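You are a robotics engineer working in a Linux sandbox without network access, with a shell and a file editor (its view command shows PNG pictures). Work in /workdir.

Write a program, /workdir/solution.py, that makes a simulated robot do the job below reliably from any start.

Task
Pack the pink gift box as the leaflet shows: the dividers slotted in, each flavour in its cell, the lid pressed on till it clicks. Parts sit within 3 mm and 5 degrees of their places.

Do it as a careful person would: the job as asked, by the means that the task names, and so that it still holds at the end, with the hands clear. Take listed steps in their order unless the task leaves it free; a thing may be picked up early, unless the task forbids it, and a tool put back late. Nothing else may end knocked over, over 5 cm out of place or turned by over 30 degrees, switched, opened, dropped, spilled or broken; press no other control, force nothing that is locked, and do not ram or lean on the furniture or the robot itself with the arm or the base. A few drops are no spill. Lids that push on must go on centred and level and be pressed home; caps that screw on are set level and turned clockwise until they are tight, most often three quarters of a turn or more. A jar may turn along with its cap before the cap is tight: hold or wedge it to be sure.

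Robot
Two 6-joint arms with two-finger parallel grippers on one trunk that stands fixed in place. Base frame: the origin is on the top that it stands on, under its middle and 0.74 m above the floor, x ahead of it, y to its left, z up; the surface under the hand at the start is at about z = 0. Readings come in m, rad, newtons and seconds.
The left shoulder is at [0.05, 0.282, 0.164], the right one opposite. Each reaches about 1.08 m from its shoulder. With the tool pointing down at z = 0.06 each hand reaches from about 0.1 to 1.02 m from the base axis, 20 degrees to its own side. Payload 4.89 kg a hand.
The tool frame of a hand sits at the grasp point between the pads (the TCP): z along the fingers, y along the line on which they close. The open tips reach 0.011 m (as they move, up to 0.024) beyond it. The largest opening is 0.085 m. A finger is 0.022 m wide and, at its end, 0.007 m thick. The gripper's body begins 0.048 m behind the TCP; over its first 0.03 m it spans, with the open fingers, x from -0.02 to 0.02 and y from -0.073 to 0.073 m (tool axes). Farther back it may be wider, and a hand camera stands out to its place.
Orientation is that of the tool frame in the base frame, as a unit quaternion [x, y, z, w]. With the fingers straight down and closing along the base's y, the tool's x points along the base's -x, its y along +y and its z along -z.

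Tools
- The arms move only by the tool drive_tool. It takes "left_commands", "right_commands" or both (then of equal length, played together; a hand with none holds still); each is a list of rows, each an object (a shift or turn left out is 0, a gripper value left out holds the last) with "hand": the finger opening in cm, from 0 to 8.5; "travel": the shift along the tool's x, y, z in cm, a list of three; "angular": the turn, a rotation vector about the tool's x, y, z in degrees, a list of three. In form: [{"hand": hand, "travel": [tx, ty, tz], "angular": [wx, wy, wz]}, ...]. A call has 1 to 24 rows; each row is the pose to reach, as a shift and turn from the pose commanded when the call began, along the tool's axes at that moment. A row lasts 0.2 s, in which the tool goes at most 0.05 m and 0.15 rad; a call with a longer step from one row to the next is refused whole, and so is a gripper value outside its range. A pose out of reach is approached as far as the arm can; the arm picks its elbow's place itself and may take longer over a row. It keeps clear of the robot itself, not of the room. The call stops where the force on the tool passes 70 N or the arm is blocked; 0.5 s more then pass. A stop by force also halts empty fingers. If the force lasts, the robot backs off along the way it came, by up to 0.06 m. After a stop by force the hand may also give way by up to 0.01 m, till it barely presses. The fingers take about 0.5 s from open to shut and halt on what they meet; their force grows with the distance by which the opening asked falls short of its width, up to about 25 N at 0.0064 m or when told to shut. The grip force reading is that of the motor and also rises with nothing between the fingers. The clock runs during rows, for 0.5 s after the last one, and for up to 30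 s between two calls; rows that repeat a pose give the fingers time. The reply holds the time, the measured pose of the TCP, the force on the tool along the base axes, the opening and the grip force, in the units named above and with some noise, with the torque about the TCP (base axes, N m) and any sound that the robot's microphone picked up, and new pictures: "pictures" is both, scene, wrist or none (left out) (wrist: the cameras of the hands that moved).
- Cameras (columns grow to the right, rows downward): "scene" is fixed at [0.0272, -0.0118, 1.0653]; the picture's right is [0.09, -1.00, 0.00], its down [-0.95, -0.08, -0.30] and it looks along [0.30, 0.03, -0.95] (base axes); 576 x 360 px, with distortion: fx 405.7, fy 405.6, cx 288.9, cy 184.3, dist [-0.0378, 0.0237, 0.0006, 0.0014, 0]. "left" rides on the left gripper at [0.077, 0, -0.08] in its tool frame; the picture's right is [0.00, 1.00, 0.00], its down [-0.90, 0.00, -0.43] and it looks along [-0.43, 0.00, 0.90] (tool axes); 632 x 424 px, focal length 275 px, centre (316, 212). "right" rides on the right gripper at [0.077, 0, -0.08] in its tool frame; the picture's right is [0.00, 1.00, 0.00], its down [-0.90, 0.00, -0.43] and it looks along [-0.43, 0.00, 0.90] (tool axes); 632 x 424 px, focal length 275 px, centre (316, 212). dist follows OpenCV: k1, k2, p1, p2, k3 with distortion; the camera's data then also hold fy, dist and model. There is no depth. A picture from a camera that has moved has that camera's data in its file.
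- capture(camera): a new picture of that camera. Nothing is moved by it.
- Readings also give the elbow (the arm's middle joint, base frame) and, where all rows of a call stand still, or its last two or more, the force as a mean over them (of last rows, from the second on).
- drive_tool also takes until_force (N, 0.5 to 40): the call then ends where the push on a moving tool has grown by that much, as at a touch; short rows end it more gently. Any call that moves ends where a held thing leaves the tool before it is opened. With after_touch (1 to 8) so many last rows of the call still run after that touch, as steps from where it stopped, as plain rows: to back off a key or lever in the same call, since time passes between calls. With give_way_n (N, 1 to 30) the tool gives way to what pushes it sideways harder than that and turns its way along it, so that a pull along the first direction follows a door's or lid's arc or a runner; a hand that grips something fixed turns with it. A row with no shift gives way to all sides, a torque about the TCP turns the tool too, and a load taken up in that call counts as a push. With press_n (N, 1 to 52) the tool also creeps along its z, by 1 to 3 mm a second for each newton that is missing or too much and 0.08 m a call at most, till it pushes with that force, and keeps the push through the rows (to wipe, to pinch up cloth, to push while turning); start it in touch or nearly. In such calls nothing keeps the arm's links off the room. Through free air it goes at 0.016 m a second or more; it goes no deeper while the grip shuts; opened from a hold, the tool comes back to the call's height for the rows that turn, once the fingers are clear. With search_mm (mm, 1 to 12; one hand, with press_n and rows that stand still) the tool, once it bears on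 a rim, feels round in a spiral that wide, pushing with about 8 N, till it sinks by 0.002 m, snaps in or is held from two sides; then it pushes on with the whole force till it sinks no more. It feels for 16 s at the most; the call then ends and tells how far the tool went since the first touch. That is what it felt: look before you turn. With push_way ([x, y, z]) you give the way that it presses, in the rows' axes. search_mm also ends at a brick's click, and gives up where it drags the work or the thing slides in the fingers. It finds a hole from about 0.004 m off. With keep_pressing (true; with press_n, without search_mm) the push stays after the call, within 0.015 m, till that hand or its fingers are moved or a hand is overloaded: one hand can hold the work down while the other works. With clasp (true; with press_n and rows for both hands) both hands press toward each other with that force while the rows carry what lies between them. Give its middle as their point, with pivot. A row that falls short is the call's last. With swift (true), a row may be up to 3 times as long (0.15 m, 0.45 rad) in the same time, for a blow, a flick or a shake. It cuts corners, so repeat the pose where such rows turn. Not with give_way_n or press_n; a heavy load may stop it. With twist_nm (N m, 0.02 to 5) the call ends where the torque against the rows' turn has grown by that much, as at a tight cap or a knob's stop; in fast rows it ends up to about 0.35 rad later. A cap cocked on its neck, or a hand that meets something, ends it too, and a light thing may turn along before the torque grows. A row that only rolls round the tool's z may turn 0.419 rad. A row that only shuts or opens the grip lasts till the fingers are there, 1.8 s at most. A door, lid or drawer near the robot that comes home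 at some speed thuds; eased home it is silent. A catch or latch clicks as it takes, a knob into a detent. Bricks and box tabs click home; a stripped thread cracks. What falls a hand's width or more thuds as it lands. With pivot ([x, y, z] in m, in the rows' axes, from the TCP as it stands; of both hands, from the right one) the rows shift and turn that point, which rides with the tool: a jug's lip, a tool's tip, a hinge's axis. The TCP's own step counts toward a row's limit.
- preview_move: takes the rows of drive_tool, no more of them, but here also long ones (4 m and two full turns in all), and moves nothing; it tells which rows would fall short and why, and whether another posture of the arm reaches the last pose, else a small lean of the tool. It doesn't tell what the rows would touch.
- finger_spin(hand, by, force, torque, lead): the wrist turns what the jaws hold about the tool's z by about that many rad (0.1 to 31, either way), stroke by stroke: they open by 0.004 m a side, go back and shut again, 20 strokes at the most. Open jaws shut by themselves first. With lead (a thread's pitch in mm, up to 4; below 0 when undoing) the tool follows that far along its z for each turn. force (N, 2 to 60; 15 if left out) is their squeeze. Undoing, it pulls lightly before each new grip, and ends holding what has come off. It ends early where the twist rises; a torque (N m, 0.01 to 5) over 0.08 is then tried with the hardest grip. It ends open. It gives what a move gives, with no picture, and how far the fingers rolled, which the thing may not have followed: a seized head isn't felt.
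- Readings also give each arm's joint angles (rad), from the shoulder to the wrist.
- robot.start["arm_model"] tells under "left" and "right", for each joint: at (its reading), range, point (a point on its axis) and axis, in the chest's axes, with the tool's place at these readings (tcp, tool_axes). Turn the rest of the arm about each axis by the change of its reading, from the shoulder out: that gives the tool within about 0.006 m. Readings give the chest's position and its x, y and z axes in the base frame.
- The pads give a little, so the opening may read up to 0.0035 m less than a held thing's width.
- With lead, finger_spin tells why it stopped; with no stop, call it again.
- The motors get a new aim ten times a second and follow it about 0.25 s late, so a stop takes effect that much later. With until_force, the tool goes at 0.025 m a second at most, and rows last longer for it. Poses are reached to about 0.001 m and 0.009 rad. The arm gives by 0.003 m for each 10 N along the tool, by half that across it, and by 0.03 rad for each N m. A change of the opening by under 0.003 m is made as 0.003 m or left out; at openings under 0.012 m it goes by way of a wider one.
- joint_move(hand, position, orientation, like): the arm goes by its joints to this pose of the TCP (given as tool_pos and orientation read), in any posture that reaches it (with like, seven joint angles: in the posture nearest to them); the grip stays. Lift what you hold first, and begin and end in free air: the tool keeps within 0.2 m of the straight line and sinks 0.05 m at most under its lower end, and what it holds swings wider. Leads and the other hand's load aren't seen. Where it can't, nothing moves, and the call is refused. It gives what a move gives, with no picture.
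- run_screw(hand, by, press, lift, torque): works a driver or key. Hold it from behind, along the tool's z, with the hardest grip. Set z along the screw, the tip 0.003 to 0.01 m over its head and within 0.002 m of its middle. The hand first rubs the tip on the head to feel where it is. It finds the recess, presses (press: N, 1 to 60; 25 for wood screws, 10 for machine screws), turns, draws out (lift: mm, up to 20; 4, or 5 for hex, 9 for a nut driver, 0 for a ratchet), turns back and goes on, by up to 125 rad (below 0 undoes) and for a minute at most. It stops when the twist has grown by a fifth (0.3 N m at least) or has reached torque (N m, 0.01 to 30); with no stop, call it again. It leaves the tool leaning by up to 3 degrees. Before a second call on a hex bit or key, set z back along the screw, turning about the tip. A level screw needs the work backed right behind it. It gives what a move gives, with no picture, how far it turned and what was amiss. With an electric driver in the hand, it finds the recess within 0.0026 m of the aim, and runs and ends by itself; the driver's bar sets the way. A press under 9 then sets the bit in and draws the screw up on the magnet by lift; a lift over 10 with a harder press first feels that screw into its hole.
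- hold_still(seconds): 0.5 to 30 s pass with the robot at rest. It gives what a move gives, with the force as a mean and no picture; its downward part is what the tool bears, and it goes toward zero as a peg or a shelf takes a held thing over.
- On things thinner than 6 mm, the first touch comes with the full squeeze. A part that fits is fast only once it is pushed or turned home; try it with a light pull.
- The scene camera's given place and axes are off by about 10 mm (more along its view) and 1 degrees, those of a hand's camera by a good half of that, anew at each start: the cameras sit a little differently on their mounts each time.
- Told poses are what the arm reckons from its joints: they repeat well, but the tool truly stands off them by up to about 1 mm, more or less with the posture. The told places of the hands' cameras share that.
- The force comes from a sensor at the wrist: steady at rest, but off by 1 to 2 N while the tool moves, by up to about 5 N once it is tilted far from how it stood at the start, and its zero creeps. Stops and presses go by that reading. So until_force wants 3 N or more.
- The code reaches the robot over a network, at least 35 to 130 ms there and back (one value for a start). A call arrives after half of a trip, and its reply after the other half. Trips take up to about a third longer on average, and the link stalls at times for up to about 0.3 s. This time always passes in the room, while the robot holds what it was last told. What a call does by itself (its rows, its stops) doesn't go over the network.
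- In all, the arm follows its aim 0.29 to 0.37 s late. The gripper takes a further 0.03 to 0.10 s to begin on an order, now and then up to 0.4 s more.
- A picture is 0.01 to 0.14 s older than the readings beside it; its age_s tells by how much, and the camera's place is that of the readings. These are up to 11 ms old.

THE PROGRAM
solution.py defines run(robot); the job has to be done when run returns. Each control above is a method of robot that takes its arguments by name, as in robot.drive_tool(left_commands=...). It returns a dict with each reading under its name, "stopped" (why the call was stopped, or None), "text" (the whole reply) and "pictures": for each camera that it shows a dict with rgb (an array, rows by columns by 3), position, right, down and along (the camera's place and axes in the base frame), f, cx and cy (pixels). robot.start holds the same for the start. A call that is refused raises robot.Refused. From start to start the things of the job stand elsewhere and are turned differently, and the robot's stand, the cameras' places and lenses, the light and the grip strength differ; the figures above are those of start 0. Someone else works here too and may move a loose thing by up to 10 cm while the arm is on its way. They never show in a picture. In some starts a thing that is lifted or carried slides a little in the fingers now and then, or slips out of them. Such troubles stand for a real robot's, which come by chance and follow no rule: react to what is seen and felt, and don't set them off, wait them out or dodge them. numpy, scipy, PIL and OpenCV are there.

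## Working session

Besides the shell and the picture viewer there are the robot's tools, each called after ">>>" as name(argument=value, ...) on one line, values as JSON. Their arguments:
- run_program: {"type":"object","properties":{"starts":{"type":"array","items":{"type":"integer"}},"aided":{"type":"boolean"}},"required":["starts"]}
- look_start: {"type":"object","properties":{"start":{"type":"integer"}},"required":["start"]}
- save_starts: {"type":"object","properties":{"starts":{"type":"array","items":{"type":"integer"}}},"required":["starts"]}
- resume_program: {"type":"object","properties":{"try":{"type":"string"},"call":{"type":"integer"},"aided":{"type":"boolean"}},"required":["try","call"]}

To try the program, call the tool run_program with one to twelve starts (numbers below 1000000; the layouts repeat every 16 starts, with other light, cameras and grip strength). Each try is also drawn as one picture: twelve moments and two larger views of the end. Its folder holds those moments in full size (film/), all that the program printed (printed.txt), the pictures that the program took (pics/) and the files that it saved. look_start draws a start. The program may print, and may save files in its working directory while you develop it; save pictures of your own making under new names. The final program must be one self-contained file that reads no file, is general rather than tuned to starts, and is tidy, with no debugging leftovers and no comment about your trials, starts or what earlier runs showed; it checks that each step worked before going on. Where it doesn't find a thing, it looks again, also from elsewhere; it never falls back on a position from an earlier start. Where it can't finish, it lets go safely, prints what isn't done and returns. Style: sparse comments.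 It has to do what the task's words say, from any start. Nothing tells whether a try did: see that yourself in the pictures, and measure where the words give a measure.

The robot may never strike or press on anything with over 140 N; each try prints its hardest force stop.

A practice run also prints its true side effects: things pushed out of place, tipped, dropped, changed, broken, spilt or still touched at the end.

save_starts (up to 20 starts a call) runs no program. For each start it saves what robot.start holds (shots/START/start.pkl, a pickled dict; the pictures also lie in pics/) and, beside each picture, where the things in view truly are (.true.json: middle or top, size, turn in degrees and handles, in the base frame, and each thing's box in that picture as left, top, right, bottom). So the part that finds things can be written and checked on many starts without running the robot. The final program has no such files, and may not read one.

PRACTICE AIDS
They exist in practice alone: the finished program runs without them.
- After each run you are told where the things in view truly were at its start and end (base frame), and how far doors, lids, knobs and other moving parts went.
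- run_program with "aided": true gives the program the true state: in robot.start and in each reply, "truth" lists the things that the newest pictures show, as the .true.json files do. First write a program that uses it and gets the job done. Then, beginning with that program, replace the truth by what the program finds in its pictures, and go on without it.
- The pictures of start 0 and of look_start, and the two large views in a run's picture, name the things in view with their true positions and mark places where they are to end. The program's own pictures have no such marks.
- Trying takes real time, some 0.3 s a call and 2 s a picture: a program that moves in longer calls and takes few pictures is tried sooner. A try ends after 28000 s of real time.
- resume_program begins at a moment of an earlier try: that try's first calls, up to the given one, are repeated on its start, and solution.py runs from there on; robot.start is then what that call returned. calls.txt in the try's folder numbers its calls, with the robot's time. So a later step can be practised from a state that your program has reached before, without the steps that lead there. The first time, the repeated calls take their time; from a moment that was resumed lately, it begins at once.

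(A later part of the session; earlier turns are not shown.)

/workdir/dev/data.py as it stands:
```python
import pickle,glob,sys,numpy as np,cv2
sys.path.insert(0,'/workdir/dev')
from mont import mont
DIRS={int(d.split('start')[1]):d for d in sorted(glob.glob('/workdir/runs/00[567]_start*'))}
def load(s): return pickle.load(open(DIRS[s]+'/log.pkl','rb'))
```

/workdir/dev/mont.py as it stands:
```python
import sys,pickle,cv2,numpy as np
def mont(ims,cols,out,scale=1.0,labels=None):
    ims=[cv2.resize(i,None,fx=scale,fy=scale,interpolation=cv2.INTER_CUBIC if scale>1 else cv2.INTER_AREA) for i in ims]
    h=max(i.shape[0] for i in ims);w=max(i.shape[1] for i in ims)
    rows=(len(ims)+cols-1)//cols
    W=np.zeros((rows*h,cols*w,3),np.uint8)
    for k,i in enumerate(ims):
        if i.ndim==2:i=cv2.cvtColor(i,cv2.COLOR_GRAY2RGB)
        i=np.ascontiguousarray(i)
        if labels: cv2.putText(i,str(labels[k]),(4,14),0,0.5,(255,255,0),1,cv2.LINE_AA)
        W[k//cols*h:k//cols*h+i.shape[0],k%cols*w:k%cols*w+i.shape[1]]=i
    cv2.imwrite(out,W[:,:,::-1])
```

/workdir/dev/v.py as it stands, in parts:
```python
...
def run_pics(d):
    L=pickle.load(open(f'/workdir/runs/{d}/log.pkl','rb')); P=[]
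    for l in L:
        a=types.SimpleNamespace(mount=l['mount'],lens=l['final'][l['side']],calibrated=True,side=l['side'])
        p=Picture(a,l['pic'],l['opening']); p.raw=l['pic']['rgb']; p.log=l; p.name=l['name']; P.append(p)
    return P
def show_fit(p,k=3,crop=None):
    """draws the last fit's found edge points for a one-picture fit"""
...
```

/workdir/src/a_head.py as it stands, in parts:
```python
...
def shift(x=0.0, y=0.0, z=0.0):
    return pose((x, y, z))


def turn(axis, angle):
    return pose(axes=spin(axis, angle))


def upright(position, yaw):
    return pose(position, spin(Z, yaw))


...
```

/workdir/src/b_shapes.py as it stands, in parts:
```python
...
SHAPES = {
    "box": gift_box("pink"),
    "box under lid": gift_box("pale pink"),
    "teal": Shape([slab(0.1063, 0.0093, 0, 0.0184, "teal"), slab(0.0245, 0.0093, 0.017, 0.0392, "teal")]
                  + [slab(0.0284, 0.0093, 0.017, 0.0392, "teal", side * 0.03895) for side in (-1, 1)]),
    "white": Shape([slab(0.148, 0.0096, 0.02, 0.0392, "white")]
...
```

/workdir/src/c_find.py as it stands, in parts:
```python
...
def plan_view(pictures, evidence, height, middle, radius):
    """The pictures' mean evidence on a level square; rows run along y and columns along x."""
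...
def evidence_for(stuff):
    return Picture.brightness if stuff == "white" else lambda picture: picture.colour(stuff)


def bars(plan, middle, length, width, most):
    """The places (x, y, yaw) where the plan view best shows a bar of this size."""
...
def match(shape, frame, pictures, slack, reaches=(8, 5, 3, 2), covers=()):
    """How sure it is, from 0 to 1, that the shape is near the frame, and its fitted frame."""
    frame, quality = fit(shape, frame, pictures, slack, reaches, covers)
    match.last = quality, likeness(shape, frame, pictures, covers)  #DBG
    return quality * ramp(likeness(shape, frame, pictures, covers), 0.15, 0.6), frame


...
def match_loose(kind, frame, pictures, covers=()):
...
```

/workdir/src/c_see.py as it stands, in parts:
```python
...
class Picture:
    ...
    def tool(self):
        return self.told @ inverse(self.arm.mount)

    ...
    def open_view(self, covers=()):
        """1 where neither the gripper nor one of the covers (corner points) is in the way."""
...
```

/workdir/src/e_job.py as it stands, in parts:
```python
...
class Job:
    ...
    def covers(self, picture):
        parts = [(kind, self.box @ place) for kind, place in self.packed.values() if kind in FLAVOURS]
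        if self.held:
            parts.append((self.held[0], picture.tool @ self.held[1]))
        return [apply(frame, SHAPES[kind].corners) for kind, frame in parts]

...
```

```bash
cd /workdir; sed -n 1,310p src/e_job.py
```

```text
# ---------------------------------------------------------------- grips

# How deep the fingers take a part from above, and how far from its middle they may.
TOP_GRIPS = {"teal": (0.023, (0, 0.036)), "white": (0.023, (0.021, 0.04)), "lid": (0.019, (0,)),
             **dict.fromkeys(FLAVOURS, (0.016, (0,)))}
Grip = collections.namedtuple("Grip", "cost tool width")


def top_grips(kind):
    """Ways to hold a part by its faces, fit for setting it in; the tool is given in the part's frame."""
    depth, offsets = TOP_GRIPS[kind]
    width = SHAPES[kind].size[1]
    for offset, lean in itertools.product(offsets, (0, 0.2, -0.2, 0.4, -0.4)):
        tips = pointing_down((-offset, 0, SHAPES[kind].top - depth + 0.011 * abs(lean)), 0, lean)
        yield Grip(0.03 * abs(lean) + 0.02 * (offset != offsets[0]), tips @ shift(z=-finger_reach(width)), width)


def edge_grips(kind):
    """Ways to hold a part that lies on a face."""
    _, thick, width = BULK[kind]
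    offsets = () if kind == "lid" else (0,) if kind in FLAVOURS else (0.039, -0.039, 0.01, -0.01, 0)
    for offset, flip, lean in itertools.product(offsets, (0, np.pi), (0, 0.2, -0.2)):
        tips = shift(offset, max(0.0022 - thick / 2, -0.007) + 0.011 * abs(lean), width / 2) @ turn(X, -np.pi / 2)
        tool = tips @ pointing_down((0, 0, 0), flip, lean) @ shift(z=-finger_reach(width))
        yield Grip(0.1 + 0.05 * abs(lean) + 0.01 * (abs(offset) < 0.02), tool, width)


def squeeze(kind, width):
    """The opening to ask for; a cracker gets about half the full force."""
    return width - 0.0042 if kind in FLAVOURS else 0.0


def let_go(kind, width):
    return width + (0.0065 if kind in FLAVOURS else 0.013)


def is_from_top(hold):
    return abs(hold[2, 1]) < 0.5


def solids(kind, frame):
    length, width, height = BULK[kind]
    if kind == "box":
        return ([block(frame @ shift(side * 0.0768, 0, 0.023), (0.0053, 0.0615, 0.023)) for side in (-1, 1)]
                + [block(frame @ shift(0, side * 0.056, 0.023), (0.082, 0.0055, 0.023)) for side in (-1, 1)])
    body = [block(frame @ shift(z=height / 2), (length / 2, width / 2, height / 2))]
    return body + [block(frame @ shift(z=0.051), (0.03, 0.006, 0.012))] * (kind == "lid")


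def load_spheres(kind, hold):
    radius = min(BULK[kind][1] / 2, 0.02)
    spans = [np.linspace(radius, size - radius, int(np.ceil(size / 0.022))) for size in BULK[kind]]
    points = apply(hold, np.array(list(itertools.product(*spans))) - np.multiply(BULK[kind], (0.5, 0.5, 0)))
    return np.c_[points, np.full(len(points), radius)]


# ---------------------------------------------------------------- the job

TABLE = block(shift(0.3, 0, -0.5), (2, 2, 0.5))
CLUTTER = block(shift(0.3, 0, -0.5), (2, 2, 0.572))
WORK_MIDDLE, WORK_RADIUS = np.array([0.3, 0.0]), 0.58
NEAR_PARK, FAR_PARK = 0.9, 2.65
HOVER, CARRY = 0.08, 0.095
# Small shifts (x, y, yaw) to try when a part stands on the edge of its slot.
FEELERS = np.multiply(sorted(itertools.product((0, 1, -1, 2, -2), (0, 1, -1, 2, -2), (0, 1, -1)),
                             key=lambda step: np.square(step) @ (1.1, 1, 2.5))[1:21], (0.0012, 0.0007, 0.007))


def camera_at(arm, position, yaw, lean=0.3):
    tool = pointing_down((0, 0, 0), yaw, lean)
    return shift(*(position - apply(tool, arm.mount[:3, 3]))) @ tool


def backed(tool, length=HOVER):
    return tool @ shift(z=-length)


class Job:
    def __init__(self, robot):
        self.arms = [Arm(robot, "right"), Arm(robot, "left")]
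        self.leaflet = [block(shift(0.7, 0, 0.14), (0.26, 0.6, 0.14))]
        self.box = None
        self.loose = {kind: [] for kind in TOP_GRIPS}
        self.packed = {}
        self.held = None
        self.missed = []
        self.overview, self.surveys, self.bare = [], 0, None

    # ---- moving

    def other(self, arm):
        return self.arms[arm is self.arms[0]]

    def things(self):
        known = [(kind, frame) for kind, found in self.loose.items() for sure, frame in found if sure > 0.5]
        known += [(kind, self.box @ place) for kind, place in self.packed.values()] + [("box", self.box)]
        return [solid for kind, frame in known for solid in solids(kind, frame)]

    def try_go(self, arm, goal):
        other = self.other(arm)
        obstacles = MAST + self.leaflet + [CLUTTER] + other.as_obstacles()
        if len(other.load):
            obstacles += solids(self.held[0], other.aim @ self.held[1])
        for path in itertools.islice(arm.routes(goal, obstacles), 6):
            if arm.reaches(path[np.linspace(0, len(path) - 1, min(24, len(path))).astype(int)]):
                arm.move(path, rest=1)
                return True
        return False

    def go(self, arm, goal):
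        if not self.try_go(arm, goal):
            raise Trouble("there was no clear way for the arm")

    def work_with(self, arm, heading=NEAR_PARK):
        """Parks the other arm."""
        other, self.arm = self.other(arm), arm
        if not other.is_parked(heading) and not self.try_go(other, other.parked(heading)):
            self.go(arm, arm.parked(NEAR_PARK))
            self.go(other, other.parked(heading))

    def rise(self, arm):
        """Lifts the hand and its load over the things on the table."""
        spheres = np.vstack([hand_spheres(arm.grip), arm.load])
        lack = CARRY - (apply(arm.aim, spheres[:, :3])[:, 2] - spheres[:, 3]).min()
        if lack > 0.005:
            start = arm.aim
            first = backed(start, min(lack, 0.025))
            arm.move([first], pace=0.25)
            arm.move([shift(z=lack + start[2, 3] - first[2, 3]) @ first], rest=1)

    def room_at(self, arm, tool, opening, obstacles):
        """The empty hand's clearance on its way in to a pose; the fingers may come near the things themselves."""
        if arm.clearance([tool], self.things() + [TABLE], opening, NO_LOAD)[0] < 0:
            return -1.0
        return min(0.025, arm.clearance([tool, backed(tool)], MAST + self.leaflet + obstacles, opening, NO_LOAD).min())

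    # ---- looking

    def views(self, arm, tools):
        return [arm.look() for tool in tools if self.try_go(arm, tool)]

    def side_view(self, arm):
        """A picture from a little to one side, for depth."""
        start = arm.aim
        for step in ((0, 0.05), (0, -0.05), (0.05, 0), (-0.05, 0)):
            if self.try_go(arm, start @ shift(*step)):
                return [arm.look()]
        return []

    def views_around(self, point):
        tools = []
        for yaw, side in ((-1.2, -1), (0, 0), (1.2, 1)):
            position = max(point[0] - 0.04, 0.22), point[1] - 0.06 * side, 0.36 if point[0] < 0.35 else 0.44
            tools.append(camera_at(self.arm, position, yaw))
        return self.views(self.arm, tools)

    def survey(self, arm):
        """Pictures of the whole table, from other places each time."""
        spots = [(0.4, 0.3, 0), (0.32, 0.17, -2.2), (0.3, -0.08, -1.57), (0.36, -0.05, 0)]
        jitter = np.random.default_rng(self.surveys).uniform(-1, 1, (len(spots), 3)) * (0.05, 0.08, 0.6) * (self.surveys > 1)
        self.surveys += 1
        return self.views(arm, [camera_at(arm, (x, arm.sign * y, 0.44), arm.sign * yaw) for x, y, yaw in spots + jitter])

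    def calibrate(self, arm):
        """Finds the box and the leaflet, and from several views of the box how the arm's camera really sits."""
        shape, slack = SHAPES["box"], (0.02, 0.02, 0, 0, 0, 0.1)
        for _ in range(4):
            arm.lens, arm.calibrated = np.eye(4), False
            survey = self.survey(arm)
            plan = plan_view(survey, evidence_for("pink"), 0.04, WORK_MIDDLE, WORK_RADIUS)
            for x, y, yaw in bars(plan, WORK_MIDDLE, *shape.size[:2], 3):
                arm.lens = np.eye(4)
                box, quality = fit(shape, upright((x, y, 0), yaw), survey, slack, (20, 12, 8, 4, 3), calibrate=True)
                print("rough box", box[:2, 3], quality)  #DBG
                if quality > 0.5:
                    break
            else:
                continue
            leaflet = find_leaflet(self.overview + survey)
            print("leaflet", leaflet and (leaflet[0][:3, 3], leaflet[1]), find_leaflet.last)  #DBG
            if leaflet:
                foot, width = leaflet
                self.leaflet = [block(foot @ shift(0, 0.05, 0.155), (max(0.43 - width / 2, 0.22), 0.055, 0.16))]
            tools = [pointing_down((*box[:2, 3], height), yaw_of(box) + quarter * np.pi / 2)
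                     for quarter, height in enumerate((0.13, 0.17, 0.13, 0.17))]
            close = self.views(arm, sorted(tools, key=lambda tool: arm.posture(tool[None])[1][0]))
            box = fit(shape, box, survey + close, slack, (16, 8, 4), calibrate=True)[0]
            arm.calibrated = True
            box = fit(shape, box, survey + close, slack, (4, 3, 2), calibrate=True)[0]
            qualities = [fit(shape, box, [picture], [1e-6] * 6, (3,))[1] for picture in close]
            print("calibrated", arm.side, arm.lens[:3, 3] * 1000, np.degrees(rotvec(arm.lens)), np.array(qualities))  #DBG
            if len(close) > 1 and min(qualities) > 0.75:
                self.place_box(box)
                self.overview += survey
                return
        raise Trouble("the box was not found")

    def place_box(self, frame):
        """Keeps the same end of the box in front, for it looks alike both ways round."""
        last = -Y if self.box is None else self.box[:3, 0]
        self.box = frame if frame[:3, 0] @ last > 0 else frame @ turn(Z, np.pi)

    def take_stock(self):
        for arm in self.arms:
            arm.move([shift(z=max(0, 0.4 - arm.aim[2, 3])) @ arm.aim])
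        for arm in self.arms[::-1]:
            self.work_with(arm)
            self.calibrate(arm)
        self.note(self.overview)
        bare = plan_view(self.overview, lambda picture: picture.colour("white"), 0.0, WORK_MIDDLE, WORK_RADIUS) > 0.4
        self.bare = cv2.distanceTransform(bare.astype(np.uint8), cv2.DIST_L2, 5) * CELL

    def bare_room(self, points):
        """How far the bare table reaches around the points."""
        return sample(self.bare, (points[:, :2] - WORK_MIDDLE + WORK_RADIUS) / CELL).min()

    def note(self, pictures, middle=WORK_MIDDLE, radius=WORK_RADIUS):
        """Replaces what is known of the loose parts within the radius."""
        for kind in self.loose:
            wanted = sum(name == kind and step not in self.packed for step, (name, _) in enumerate(STEPS))
            found = find(kind, pictures, middle, radius) if wanted else []
            if wanted and kind != "lid":
                found += find(kind, pictures, middle, radius, lying=True)
            found = [(sure, frame) for sure, frame in found if sure > 0.25 and self.may_be_loose(kind, frame)]
            found = distinct(kind, found + [item for item in self.loose[kind] if norm(item[1][:2, 3] - middle[:2]) > radius])
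            self.loose[kind] = found[:wanted] + [(min(sure, 0.5), frame) for sure, frame in found[wanted:]]
            if wanted: print("noted", kind, [(round(sure, 2), frame[:3, 3].round(3).tolist(), "lying" * int(is_lying(frame))) for sure, frame in found])  #DBG

    def may_be_loose(self, kind, frame):
        if any(distance(middle_of(kind, frame), obstacle) < 0.012 for obstacle in self.leaflet + MAST):
            return False
        return not any(name == kind and overlap(kind, frame, self.box @ place) and frame[2, 3] < 0.015
                       for name, place in self.packed.values())

    def covers(self, picture):
        parts = [(kind, self.box @ place) for kind, place in self.packed.values() if kind in FLAVOURS]
        if self.held:
            parts.append((self.held[0], picture.tool @ self.held[1]))
        return [apply(frame, SHAPES[kind].corners) for kind, frame in parts]

    def see_box(self, pictures, veiled=False):
        """Updates the box's place; False if it is not where it was."""
        shape = SHAPES["box under lid" if veiled else "box"]
        sure, box = match(shape, self.box, pictures, (0.01, 0.01, 0, 0, 0, 0.1), covers=self.covers(pictures[0]))
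        print("box", np.round(match.last, 2), (box - self.box)[:2, 3] * 1000, np.degrees(yaw_of(inverse(self.box) @ box)).round(2))  #DBG
        if sure > 0.5:
            self.box = box
        return sure > 0.5

    def seek_box(self, veiled=False):
        for attempt in range(4):
            pictures = self.survey(self.arm) if attempt else self.views_around(self.box[:3, 3])
            for sure, box in find("box under lid" if veiled else "box", pictures, WORK_MIDDLE, WORK_RADIUS)[:1]:
                if sure > 0.5:
                    return self.place_box(box)
        raise Trouble("the box was not found")

    # ---- picking

    def ways_in(self, arm, heading, kind, hold, place):
        """The turns of the place that the arm can set the part into, as (clearance, place)."""
        parked = self.other(arm).as_obstacles(self.other(arm).parked(heading))[:8]
        opening = let_go(kind, SHAPES[kind].size[1])
        ways = [(self.room_at(arm, self.box @ turned @ inverse(hold), opening, parked), turned)
                for turned in (place, place @ turn(Z, np.pi))]
        return [way for way in ways if way[0] > 0]

    def plans(self, kind, frame, place):
        """Ways to pick the part, as (arm, the other's heading, the part's frame, grip, opening), the best first."""
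        plans = []
        for arm, heading in itertools.product(self.arms, (NEAR_PARK, FAR_PARK)):
            other = self.other(arm)
            parked = other.as_obstacles(other.parked(heading))[:8]
            change = 0.004 * (arm is not self.arm) + 0.002 * (not other.is_parked(heading))
            for same, grip in itertools.product(symmetries(kind), [*top_grips(kind), *edge_grips(kind)]):
                tool, hold = frame @ same @ grip.tool, inverse(grip.tool)
                if tool[2, 2] > -0.65:
                    continue
                ways = self.ways_in(arm, heading, kind, hold, place) if is_from_top(hold) else [(0.025, place)]
                at_box = max((room for room, _ in ways), default=-0.05)
                for spare in (0.022, 0.008):
                    opening = grip.width + spare
                    room = self.room_at(arm, tool, opening, parked)
                    misses = sum(norm(tool[:3, 3] - point) < 0.015 and opening > wide - 0.001 for point, wide in self.missed)
                    tips = apply(tool, corners((-0.011, -opening / 2 - 0.008, 0.022), (0.011, opening / 2 + 0.008, 0.022)))
                    misses += tips[:, 2].min() < 0.01 and self.bare_room(tips) < 0.003
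                    if room > 0:
                        cost = grip.cost + change + 0.05 * misses + 0.03 * tool[2, 2] - min(room, at_box) - 0.5 * spare
                        plans.append((cost, arm, heading, frame @ same, grip, opening))
        return [plan[1:] for plan in sorted(plans, key=lambda plan: plan[0])]

    def approach(self, kind, frame, place):
        """Brings a hand over the part; returns the part's frame as that hand takes it, and the grip."""
        for arm, heading, frame, grip, opening in self.plans(kind, frame, place)[:12]:
            self.work_with(arm, heading)
            arm.set_grip(opening)
            if self.try_go(arm, backed(frame @ grip.tool)) and arm.reaches([frame @ grip.tool]):
                print("plan", kind, arm.side, heading, round(grip.cost, 3), opening, frame[:3, 3] * 1000)  #DBG
                return frame, grip
        print("no plan", kind, frame[:3, 3])  #DBG
        return None, None

    def fetch(self, kind, place):
        searches = 0
        for _ in range(14):
            if not self.loose[kind]:
                if searches == 4:
                    break
                self.work_with(self.other(self.arm) if searches % 2 else self.arm)
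```

```bash
cd /workdir; sed -n 310,600p src/e_job.py; cat dev/wrap.py dev/v.py dev/o.sh
```

```text
                self.work_with(self.other(self.arm) if searches % 2 else self.arm)
                self.note(self.survey(self.arm))
                searches += 1
                continue
            sure, known = self.loose[kind].pop(0)
            frame, grip = self.approach(kind, known, place)
            if grip is None:
                continue
            pictures = [self.arm.look()]
            seen, fitted = match_loose(kind, frame, pictures)
            if seen > 0.3:
                pictures += self.side_view(self.arm)
                seen, fitted = match_loose(kind, fitted, pictures)
            print("close", np.round(match.last, 2), (inverse(frame) @ fitted)[:3, 3] * 1000, np.degrees(rotvec(inverse(frame) @ fitted)), fitted[:3, 3] * 1000)  #DBG
            if seen < 0.35:
                if sure > 0.5:
                    self.note(self.views_around(frame[:3, 3]), frame[:2, 3], 0.2)
                continue
            self.loose[kind].insert(0, (1.0, fitted))
            if gap(frame, fitted)[0] < 0.007:
                self.take(self.arm, kind, fitted, grip)
                self.loose[kind].pop(0)
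                return self.rise(self.arm)
        raise Trouble("it was not found within reach")

    def take(self, arm, kind, frame, grip):
        tool, opening = frame @ grip.tool, arm.grip
        arm.move([backed(tool, 0.06), backed(tool, 0.035)], rest=1)
        arm.aim = blend(arm.aim, arm.tool, 0.6)
        if arm.follow([tool], pace=0.05, until_force=5):
            arm.set_grip(squeeze(kind, grip.width))
            print("gripped", arm.opening, arm.reply[arm.side + "_finger_force"], arm.force)  #DBG
            if abs(arm.opening - grip.width) < 0.003 and arm.reply[arm.side + "_finger_force"] > 4:
                self.arm = arm
                return self.hold(kind, inverse(arm.tool) @ frame)
            arm.set_grip(opening)
        self.missed.append((tool[:3, 3], opening))
        arm.move([backed(arm.aim, 0.04)], pace=0.25)
        raise Trouble("the fingers did not get it")

    def hold(self, kind, frame):
        self.held = kind, frame
        self.arm.load = load_spheres(kind, frame)

    def see_held(self, picture):
        """Measures how far the part has slid or turned between the fingers."""
        kind, hold = self.held
        fits = [match(SHAPES[kind].ends(), picture.tool @ shift(z=slid) @ hold, [picture], (0.001, 0, 0.004, 0, 0.015, 0), (8, 4, 2))
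                for slid in (0, 0.005, 0.01)]
        sure, frame = max(fits, key=lambda item: item[0] - 10 * gap(item[1], picture.tool @ hold)[0])
        change = inverse(picture.tool @ hold) @ frame  #DBG
        print("held", np.round([item[0] for item in fits], 2), change[:3, 3] * 1000, np.degrees(rotvec(change)))  #DBG
        if sure > 0.5:
            self.hold(kind, inverse(picture.tool) @ frame)
        elif likeness(SHAPES[kind], picture.tool @ hold, [picture]) < 0.4:
            raise Trouble("it does not sit in the fingers as it should")

    def meetings(self, place):
        """Ways for the other hand to take the held part from above, as (giver's tool, part's frame, grip), the best first."""
        giver, taker = self.arm, self.other(self.arm)
        kind, hold = self.held
        grips = [(same, grip) for same in symmetries(kind) for grip in top_grips(kind)]
        costs = [grip.cost + 0.05 * (not self.ways_in(taker, FAR_PARK, kind, inverse(grip.tool), place)) for _, grip in grips]
        found = []
        for x, y, yaw, quarter in itertools.product((0.28, 0.34, 0.4), (-0.14, 0, 0.14), (-0.6, 0, 0.6), range(4)):
            tool = upright((x, y, 0.17), yaw) @ turn(X, np.pi - giver.sign * 0.8) @ turn(Z, quarter * np.pi / 2)
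            frames = [tool @ hold @ same for same, _ in grips]
            tools = np.array([frame @ grip.tool for frame, (_, grip) in zip(frames, grips)])
            around = MAST + self.leaflet + [CLUTTER]
            room = np.minimum(taker.clearance(tools, around, 0.04), taker.clearance(tools @ shift(z=-HOVER), around, 0.04))
            room = np.where(tools[:, 2, 2] < -0.5, np.minimum(room, giver.clearance([tool, backed(tool)], around).min()), -1)
            if room.max() > 0.01:
                between = taker.clearance(tools, giver.as_obstacles(tool), 0.04)
                over_box = 0.02 * (norm(tool[:2, 3] - self.box[:2, 3]) < 0.13)
                found += [(costs[i] + over_box - min(room[i], 0.03) - min(between[i], 0.01), tool, frames[i], grips[i][1])
                          for i in np.flatnonzero((room > 0.01) & (between > 0.001))]
        return [item[1:] for item in sorted(found, key=lambda item: item[0])]

    def hand_over(self, place):
        """Passes a part that was picked up by its edges to the other hand."""
        giver, taker = self.arm, self.other(self.arm)
        kind, hold = self.held
        for tool, frame, grip in self.meetings(place)[:10]:
            taker.set_grip(grip.width + 0.02)
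            if self.try_go(giver, tool) and self.try_go(taker, backed(frame @ grip.tool)) and taker.reaches([frame @ grip.tool]):
                break
            self.work_with(giver)
        else:
            raise Trouble("the hands found no place to meet")
        frame = giver.tool @ inverse(tool) @ frame
        covers = [apply(giver.tool, solid) for solid in gripper_corners(giver.opening)]
        sure, seen = match(SHAPES[kind], frame, [taker.look()] + self.side_view(taker), (0.003, 0.004, 0.003, 0.03, 0.02, 0.03), covers=covers)
        print("handover", tool[:3, 3], grip.cost, np.round(match.last, 2), (inverse(frame) @ seen)[:3, 3] * 1000, np.degrees(rotvec(inverse(frame) @ seen)))  #DBG
        self.take(taker, kind, seen if sure > 0.3 else frame, grip)
        giver.load = NO_LOAD
        giver.set_grip(min(giver.opening + 0.016, 0.085))
        giver.move([backed(giver.aim)], pace=0.3)
        taker.move([backed(taker.aim, 0.03)], pace=0.5)
        self.work_with(taker)

    # ---- setting down

    def free_spots(self, kind):
        """Places on the bare table with room for the part, the roomiest first."""
        obstacles, spots = self.things() + self.leaflet + MAST, []
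        length, width = BULK[kind][:2]
        outline = np.array(list(itertools.product(np.linspace(-length, length, 7) / 2, np.linspace(-width, width, 5) / 2, [0.01])))
        for x, y, yaw in itertools.product(np.arange(0.16, 0.5, 0.02), np.arange(-0.4, 0.41, 0.02), np.arange(4) * np.pi / 4):
            points = apply(upright((x, y, 0), yaw), outline)
            if self.bare_room(points) > 0.005:
                least = min(self.bare_room(points), *(distance(points, obstacle).min() for obstacle in obstacles))
                spots.append((min(least, 0.04) - 0.04 * norm((x, y) - WORK_MIDDLE), upright((x, y, 0), yaw)))
        return [spot for _, spot in sorted(spots, key=lambda item: -item[0])]

    def set_down(self):
        """Puts the held part on a free spot of the table."""
        arm, (kind, hold) = self.arm, self.held
        _, thick, height = BULK[kind]
        rest = np.eye(4) if is_from_top(hold) else shift(0, height / 2, thick / 2) @ turn(X, np.pi / 2)
        parked, taken = self.other(arm).as_obstacles()[:8], []
        for spot, flip in itertools.product(self.free_spots(kind)[:200], (0, np.pi)):
            frame = spot @ turn(Z, flip) @ rest
            tool = frame @ inverse(hold)
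            if any(gap(spot, other)[0] < 0.06 for other in taken) or self.room_at(arm, shift(z=0.003) @ tool, arm.opening + 0.015, parked) < 0.01:
                continue
            if self.try_go(arm, shift(z=CARRY) @ tool):
                if arm.follow([shift(z=0.03) @ tool], pace=0.1, until_force=4):
                    arm.follow([shift(z=-0.004) @ tool], pace=0.025, until_force=3)
                if arm.tool[2, 3] - tool[2, 3] < 0.007 + 0.004 * len(taken):
                    self.loose[kind].insert(0, (1.0, frame))
                    return self.release()
                self.rise(arm)
                taken.append(spot)
        raise Trouble("there was no room to put it down")

    def release(self):
        arm, kind = self.arm, self.held[0]
        self.held, arm.load = None, NO_LOAD
        arm.set_grip(min(let_go(kind, arm.opening), 0.085))
        arm.move([backed(arm.aim, 0.025)], pace=0.25)
        arm.move([shift(z=HOVER - 0.025) @ arm.aim], rest=1)

    def free_hands(self):
        """After a mishap: puts down what is held, or looks where it fell."""
        fell_at = None
        if self.held and not len(self.arm.load):
            fell_at, self.held = (self.arm.tool @ self.held[1])[:3, 3], None
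        for arm in self.arms:
            self.rise(arm)
        self.work_with(self.arm, FAR_PARK if self.other(self.arm).is_parked(FAR_PARK) else NEAR_PARK)
        if self.held:
            self.set_down()
        if fell_at is not None:
            self.arm.set_grip(0.085)
            pictures = self.views_around(fell_at)
            self.see_box(pictures)
            self.note(pictures, fell_at[:2], 0.2)

    # ---- setting in

    def bring(self, place):
        """Carries the held part to just over its place; returns the place, turned the way that suits the arm."""
        arm, kind = self.arm, self.held[0]
        for _ in range(4):
            heading = FAR_PARK if self.other(arm).is_parked(FAR_PARK) else NEAR_PARK
            if not self.ways_in(arm, heading, *self.held, place):
                heading = FAR_PARK

            def over(turned, height):
                return self.box @ shift(z=height - turned[2, 3]) @ turned @ inverse(self.held[1])

            def effort(way):
                return 0.001 * abs(np.diff(arm.posture(np.array([arm.aim, over(way[1], CARRY)]))[1])[0]) - way[0]

            ways = sorted(self.ways_in(arm, heading, *self.held, place), key=effort)
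            if ways:
                self.work_with(arm, heading)
            turned = next((turned for _, turned in ways if self.try_go(arm, over(turned, CARRY))), None)
            if turned is None:
                raise Trouble("it cannot be set in with this grip")
            low = 0.078 if kind == "lid" else RIM + 0.014
            for height in (CARRY, low):
                aimed = over(turned, height)
                if height == low and not arm.follow([over(turned, 0.085), aimed], pace=0.1, rest=1, until_force=4):
                    raise Trouble("something is in the way")
                picture = arm.look()
                self.see_held(picture)
                if not self.see_box([picture], kind == "lid"):
                    self.rise(arm)
                    self.seek_box(kind == "lid")
                    break
                if norm((aimed - over(turned, height))[:2, 3]) > 0.004 or gap(aimed, over(turned, height))[1] > 0.06:
                    self.rise(arm)
                    break
            else:
                return turned
        raise Trouble("the box or the part keeps moving")

    def feel_in(self, seat, enough):
        """Lowers the part till it stands less than enough over its seat, feeling for the slot where it catches."""
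        arm, hold = self.arm, self.held[1]
        free, tried, lowest = arm.force[2], 0, np.inf
        goal = centre = seat
        height = (arm.tool @ hold)[2, 3] - seat[2, 3]
        while height > -0.004:
            height -= 0.006 if height < RIM + 0.012 - seat[2, 3] else height - (RIM + 0.008 - seat[2, 3])
            arm.aim = blend(arm.aim, arm.tool, 0.6)
            arrived = arm.follow([shift(z=height) @ goal @ inverse(hold)], pace=0.025, rest=2, until_force=3)
            left, pressed = (arm.tool @ hold)[2, 3] - seat[2, 3], arm.force[2] - free > 2
            off = inverse(seat) @ arm.tool @ hold  #DBG
            if pressed or not arrived or abs(left - 0.03) < 0.003: print("   in %.1f" % (1000 * height), off[:3, 3] * 1000, np.degrees(rotvec(off)), arm.force, arrived)  #DBG
            if arrived and not pressed:
                continue
            if left < enough:
                return True
            if left < lowest - 0.0015:
                centre, tried, lowest = goal, 0, left
            if tried == len(FEELERS) or (arrived and pressed):
                return False
            goal, height, tried = centre @ upright((*FEELERS[tried, :2], 0), FEELERS[tried, 2]), left + 0.001, tried + 1
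            arm.move([shift(z=0.001) @ arm.aim, shift(z=height) @ goal @ inverse(hold)], pace=0.025, rest=1)
        return True

    def press_home(self, seat):
        arm = self.arm
        arm.heard = ""
        start = arm.aim  #DBG
        for depth in np.arange(0.001, 0.035, 0.0015):  #DBG
            arm.follow([shift(z=-depth) @ start], rest=2)  #DBG
            print("   lid %.4f" % depth, (inverse(seat) @ arm.tool @ self.held[1])[:3, 3] * 1000, arm.force, arm.reply[arm.side + "_ft_torque"], arm.heard)  #DBG
            if arm.force[2] > 50: break  #DBG
        arm.follow([shift(z=0.001) @ arm.tool], rest=2)  #DBG
        return True

    def set_in(self, place):
        kind = self.held[0]
        for _ in range(3):
            turned = self.bring(place)
            seat = self.box @ turned
            if self.feel_in(seat, 0.009 if kind == "lid" else 0.012) and (kind != "lid" or self.press_home(seat)):
                return self.release()
            self.rise(self.arm)
        raise Trouble("it does not go in")

    def is_seated(self, kind, place, pictures):
        shape = SHAPES[kind].above(0.047 if kind in FLAVOURS else 0.036)
        sure, frame = match(shape, self.box @ place, pictures, (0.003, 0.003, 0.004, 0.01, 0.05, 0.05))
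        off = inverse(self.box @ place) @ frame
        error = middle_of(kind, off) - SHAPES[kind].middle
        print("seated", kind, np.round(match.last, 2), error * 1000, np.degrees(rotvec(off)))  #DBG
        if sure > 0.3 and (norm(error) > 0.0028 or norm(rotvec(off)) > 0.07):
            self.loose[kind].insert(0, (1.0, frame))
            return False
        return sure > 0.3

    def pack(self, step):
        kind, place = STEPS[step]
        for attempt in range(8):
            try:
                if attempt:
                    self.free_hands()
                self.fetch(kind, place)
                if not is_from_top(self.held[1]):
                    self.hand_over(place)
                self.set_in(place)
                pictures = [self.arm.look()] + self.side_view(self.arm)
                self.see_box(pictures, kind == "lid")
                if self.is_seated(kind, place, pictures):
                    self.packed[step] = kind, place
                    return
                self.note(self.views_around(self.box[:3, 3]), self.box[:2, 3], 0.15)
                raise Trouble("it does not sit in its place")
            except Trouble as trouble:
                print(f"{kind}: {trouble}")
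        raise Trouble(f"the {kind} part could not be packed")


def run(robot):
    job = Job(robot)
    job.take_stock()
    for step, (kind, place) in enumerate(STEPS):
        print("==", kind)  #DBG
        job.pack(step)
    job.go(job.arm, job.arm.parked(NEAR_PARK))


import pickle, sys, traceback, time
np.set_printoptions(precision=2, suppress=True, linewidth=200, legacy='1.25')
LOG = []
_run = run
class Spy:
    def __init__(s, r): s.r = r; s.start = r.start; s.Refused = r.Refused; s.n = 0
    def __getattr__(s, k):
        f = getattr(s.r, k)
        def g(**kw):
            rep = f(**kw); s.n += 1; s.last = rep
            odd = [(a, b) for a, b in rep.items() if not a.startswith(('left', 'right', 'chest', 'pictures', 'truth', 'text', 'stopped', 'taken')) and a != 't']
            if odd and k != 'preview_move': print('  ODD', s.n, k, str(odd)[:400])
            return rep
        return g
_look = Arm.look
def look(self):
    p = _look(self); rep = self.robot.last; j = JOB[0]
    LOG.append(dict(side=self.side, pic=rep['pictures'][self.side], opening=self.opening, truth=rep.get('truth'), lens=self.lens.copy(), mount=self.mount.copy(),
                    box=j.box, held=j.held, packed=dict(j.packed), loose={k: list(v) for k, v in j.loose.items()}, leaflet=j.leaflet, aims=[a.aim for a in j.arms], call=self.robot.n, name=sys._getframe(1).f_code.co_name))
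    print('[%d/%d]' % (len(LOG) - 1, self.robot.n), end=' ')
    return p
Arm.look = look
JOB = []
_init = Job.__init__
def init(self, robot): JOB.append(self); _init(self, robot)
Job.__init__ = init
def run(robot):
    out = sys.stdout; sys.stdout = open('out.txt', 'w', buffering=1); t0 = time.time()
    try: _run(Spy(robot))
    except BaseException: traceback.print_exc(file=sys.stdout)
    print('END cpu %.0f real %.0f' % (time.process_time(), time.time() - t0))
    for l in LOG: l['final'] = {a.side: a.lens for a in JOB[0].arms}
    pickle.dump(LOG, open('log.pkl', 'wb'))
    sys.stdout = out
    print(''.join(open('out.txt').readlines()[-3:])[-400:])
import sys,types,time; sys.path.insert(0,'/workdir/dev')
from data import *
import os
for f in ['a_head','b_shapes','c_see','c_find','d_arm','e_job']:
    if os.path.exists(f'/workdir/src/{f}.py'): exec(compile(open(f'/workdir/src/{f}.py').read(),f,'exec'))
np.set_printoptions(precision=2,suppress=True,linewidth=160)
def tframe(t): return upright([*t['centre'][:2],t['foot_top_z'][0]],np.radians(t['yaw']))
def pics(s,cal=None,log=None):
    L,T=log or load(s); arms={}
    for k in('left','right'):
        Ms=[inverse(l['tool'])@told_camera(l['pic']) for l in L if l['side']==k]
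        M=pose(np.mean([m[:3,3] for m in Ms],0),Rotation.from_matrix([m[:3,:3] for m in Ms]).mean().as_matrix())
        arms[k]=types.SimpleNamespace(mount=M,lens=np.eye(4),calibrated=False,side=k)
    if cal:
        for k in arms: arms[k].lens=cal[s,k][0]; arms[k].calibrated=True
    P=[]
    for l in L:
        p=Picture(arms[l['side']],l['pic'],l['opening']); p.name=l['name']; p.raw=l['pic']['rgb']; P.append(p)
    return arms,P,T
def draw(p,items,k=2,mask=True):
    im=cv2.resize(p.raw,None,fx=k,fy=k,interpolation=cv2.INTER_CUBIC)
    m=p.open_view()
    if mask:
        for c in cv2.findContours(cv2.resize(m,None,fx=k,fy=k).astype(np.uint8),cv2.RETR_LIST,cv2.CHAIN_APPROX_NONE)[0]: cv2.polylines(im,[c],True,(0,160,255),1)
    for sh,F in items:
        for px in p.edges(sh,F,m)[1]: cv2.circle(im,tuple((((px+0.5)*k-0.5)*16).round().astype(int)),16,(0,0,255),-1,cv2.LINE_AA,4)
    return im
def kind(t):
    n=t['name']
    for k,w in (('box','pink gift'),('teal','teal'),('white','white div'),('lid','clear gift'),*((f,f) for f in FLAVOURS)):
        if w in n: return k
def run_pics(d):
    L=pickle.load(open(f'/workdir/runs/{d}/log.pkl','rb')); P=[]
    for l in L:
        a=types.SimpleNamespace(mount=l['mount'],lens=l['final'][l['side']],calibrated=True,side=l['side'])
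        p=Picture(a,l['pic'],l['opening']); p.raw=l['pic']['rgb']; p.log=l; p.name=l['name']; P.append(p)
    return P
def show_fit(p,k=3,crop=None):
    """draws the last fit's found edge points for a one-picture fit"""
    im=cv2.resize(p.raw,None,fx=k,fy=k,interpolation=cv2.INTER_CUBIC)
    found,r,clear=fit.last[:3]; pts,px,nm,_=found[0]
    P=lambda q:tuple((((q+0.5)*k-0.5)*16).round().astype(int))
    for q,n,e,c in zip(px,nm,r,clear):
        cv2.circle(im,P(q+e*n),20,(0,0,255),-1,cv2.LINE_AA,4)
        if c>0.15: cv2.circle(im,P(q),16,(0,255,0) if c>0.4 else (255,255,0),-1,cv2.LINE_AA,4)
    return im[crop[2]*k:crop[3]*k,crop[0]*k:crop[1]*k] if crop else im
#!/bin/bash
# compact view of a run's out.txt: o.sh RUN [from-pattern] [to-pattern]
sed 's/PREVIEW.*$/P/' /workdir/runs/$1/out.txt | grep -v "stops so far\|^  File\|^P$" | sed -n "/${2:-.}/,/${3:-^END}/p" | sed 's/  */ /g; s/\[ /[/g; s/ \]/]/g' | cut -c1-${W:-170}
```

```bash
cd /workdir; ls runs | tail -12; cat dev/data.py; cat > dev/k1.py <<'E'
from v import *
P=run_pics('013_start11')
print(len(P))
for i in range(64,90): print(i,P[i].name,P[i].log['side'],P[i].tool[:3,3], P[i].log['held'] and P[i].log['held'][0])
ims=[cv2.resize(P[i].raw,None,fx=1,fy=1) for i in (67,68,69,72,73,74)]
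im=np.vstack([np.hstack(ims[:2]),np.hstack(ims[2:4]),np.hstack(ims[4:])])
cv2.imwrite('/tmp/a.png',im[...,::-1])
E
cd dev; python k1.py; cd ..; dev/o.sh 013_start11 '\[6[4-9]/' '\[80/' | grep -v '^noted' | head -30
```

```text
008_start11
009_start11
010_start11
010_start8
011_start11
012_start10
012_start11
012_start2
013_start1
013_start10
013_start11
013_start2
import pickle,glob,sys,numpy as np,cv2
sys.path.insert(0,'/workdir/dev')
from mont import mont
DIRS={int(d.split('start')[1]):d for d in sorted(glob.glob('/workdir/runs/00[567]_start*'))}
def load(s): return pickle.load(open(DIRS[s]+'/log.pkl','rb'))
205
64 fetch right [0.24 0.26 0.16] None
65 side_view right [0.2  0.24 0.16] None
66 bring right [0.33 0.02 0.16] chocolate
67 bring right [0.33 0.02 0.13] chocolate
68 views right [0.35 0.03 0.34] chocolate
69 views right [0.38 0.02 0.34] chocolate
70 views right [0.35 0.   0.34] chocolate
71 views right [ 0.42 -0.28  0.34] chocolate
72 views right [ 0.27 -0.16  0.26] None
73 views right [ 0.3  -0.18  0.26] None
74 views right [ 0.27 -0.19  0.26] None
75 views right [ 0.4  -0.27  0.34] None
76 views right [ 0.3  -0.07  0.34] None
77 views right [0.31 0.18 0.34] None
78 views right [0.37 0.07 0.34] None
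79 views left [0.49 0.33 0.34] None
80 views left [0.24 0.15 0.34] None
81 views left [ 0.35 -0.18  0.34] None
82 views left [0.42 0.01 0.34] None
83 views left [0.48 0.35 0.34] None
84 views left [0.26 0.06 0.34] None
85 views left [ 0.46 -0.04  0.34] None
86 views right [ 0.45 -0.27  0.34] None
87 views right [ 0.29 -0.21  0.34] None
88 views right [0.33 0.16 0.34] None
89 views right [0.37 0.1  0.34] Nonesed: -e expression #1, char 11: unknown command: '/'
```

View /tmp/a.png

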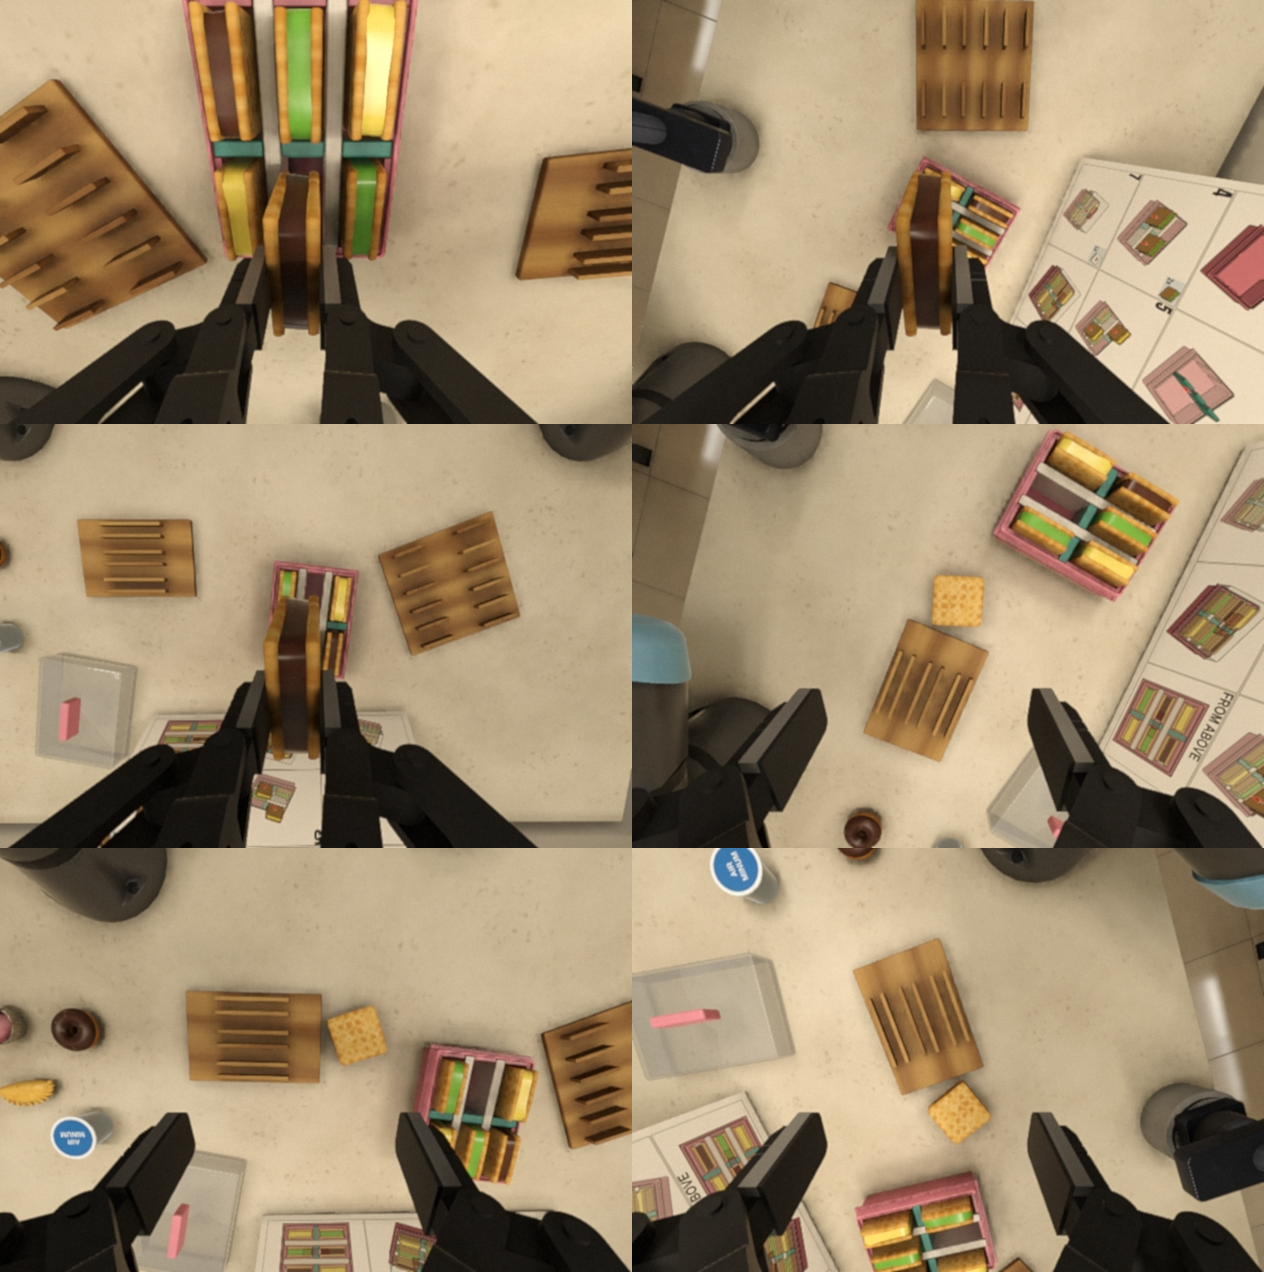

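```bash
cd /workdir; grep -n '^\[6[0-9]/\|\[7[0-4]/' runs/013_start11/out.txt | cut -c1-200; grep -n -A1 '^held' runs/013_start11/out.txt | grep box | cut -c1-120;  cat > dev/k2.py <<'E'
from v import *
P=run_pics('013_start11')
Q=P[72:75]
mid=np.array([0.27,-0.16])
sh=SHAPES['chocolate']
pl=plan_view(Q,evidence_for('biscuit'),0.021,mid,0.2)
print(bars(pl,mid,0.06,0.06,8),bars.last)
F=upright((0.271,-0.118,0),np.radians(18))@shift(0,0.03,0.0105)@turn(X,np.pi/2)
print(match_loose('chocolate',F,Q),match.last)
p=P[67]; j=types.SimpleNamespace(packed=p.log['packed'],box=p.log['box'],held=p.log['held'])
cov=Job.covers(j,p)
print(match(SHAPES['box'],j.box,[p],(0.01,0.01,0,0,0,0.1),covers=cov),match.last)
a=show_fit(p,2)
m=p.open_view(cov)
b=(np.nan_to_num(pl)*255).astype(np.uint8)
im=np.vstack([a,np.hstack([np.dstack([m*255]*3).astype(np.uint8),np.dstack([cv2.resize(b,(632,424))]*3)])])
cv2.imwrite('/tmp/a.png',im[...,::-1])
E
cd dev; python k2.py
```

```text
102:[60/324] held [0.59 0.41 0.56] [-0.29  0.   -1.35] [-0.   -0.03 -0.  ]
104:[61/326] held [0.6  0.8  0.85] [ 0.85  0.03 -5.19] [0.   0.11 0.  ]
108:[62/339] [63/342] box [0.98 0.48] [ 0.09 -0.01] 0.12
112:[64/347] [65/350] close [0.81 0.72] [-1.51 -2.59 -0.45] [ 0.19 -0.06  0.01] [246.84 259.61   6.92]
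114:[66/358] held [0.4  0.45 0.53] [ 0.73 -0.03 -0.73] [ 0.    0.17 -0.  ]
116:[67/360] held [0.69 0.81 0.85] [ 0.77 -0.03 -0.71] [0.   0.17 0.  ]
118:[68/366] [69/369] [70/372] [71/375]   ODD 377 drive_tool [('heard', 'thud')]
121:[72/382] [73/385] [74/388] box [0.91 0.77] [-0.03  0.62] -0.43
[(np.float64(0.27135427619954783), np.float64(-0.11693997287535296), np.float64(1.9198621771937625)), (np.float64(0.42229232424921415), np.float64(-0.004722673983700382), np.float64(2.792526803190927)), (np.float64(0.42400000000000004), np.float64(0.04000000000000001), np.float64(0.0)), (np.float64(0.3355620212502176), np.float64(-0.005204582207398639), np.float64(2.705260340591211)), (np.float64(0.23798259865406196), np.float64(-0.3132804162672229), np.float64(0.8726646259971648)), (np.float64(0.3104703936627712), np.float64(-0.3140199572678175), np.float64(2.2689280275926285)), (np.float64(0.31642120779419836), np.float64(-0.18109671697036914), np.float64(0.6981317007977318)), (np.float64(0.38955849540169635), np.float64(-0.017515733579870102), np.float64(2.443460952792061))] [(np.float32(0.83131015), np.float64(0.27135427619954783), np.float64(-0.11693997287535296), np.float64(1.9198621771937625)), (np.float32(0.4813566), np.float64(0.42229232424921415), np.float64(-0.004722673983700382), np.float64(2.792526803190927)), (np.float32(0.41272336), np.float64(0.42400000000000004), np.float64(0.04000000000000001), np.float64(0.0)), (np.float32(0.33171317), np.float64(0.3355620212502176), np.float64(-0.005204582207398639), np.float64(2.705260340591211)), (np.float32(0.26695618), np.float64(0.23798259865406196), np.float64(-0.3132804162672229), np.float64(0.8726646259971648)), (np.float32(0.2597714), np.float64(0.3104703936627712), np.float64(-0.3140199572678175), np.float64(2.2689280275926285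)), (np.float32(0.25623825), np.float64(0.31642120779419836), np.float64(-0.18109671697036914), np.float64(0.6981317007977318)), (np.float32(0.23127282), np.float64(0.38955849540169635), np.float64(-0.017515733579870102), np.float64(2.443460952792061))]
(np.float32(0.90629953), array([[ 0.95, -0.  ,  0.31,  0.26],
       [ 0.31, -0.01, -0.95, -0.09],
       [ 0.01,  1.  , -0.  ,  0.01],
       [ 0.  ,  0.  ,  0.  ,  1.  ]])) (0.9062995474053676, np.float32(0.9841251))
(np.float32(0.19510257), array([[ 0.99,  0.12,  0.  ,  0.37],
       [-0.12,  0.99,  0.  ,  0.02],
       [ 0.  ,  0.  ,  1.  ,  0.  ],
       [ 0.  ,  0.  ,  0.  ,  1.  ]])) (0.8820576204644471, np.float32(0.24953564))
```

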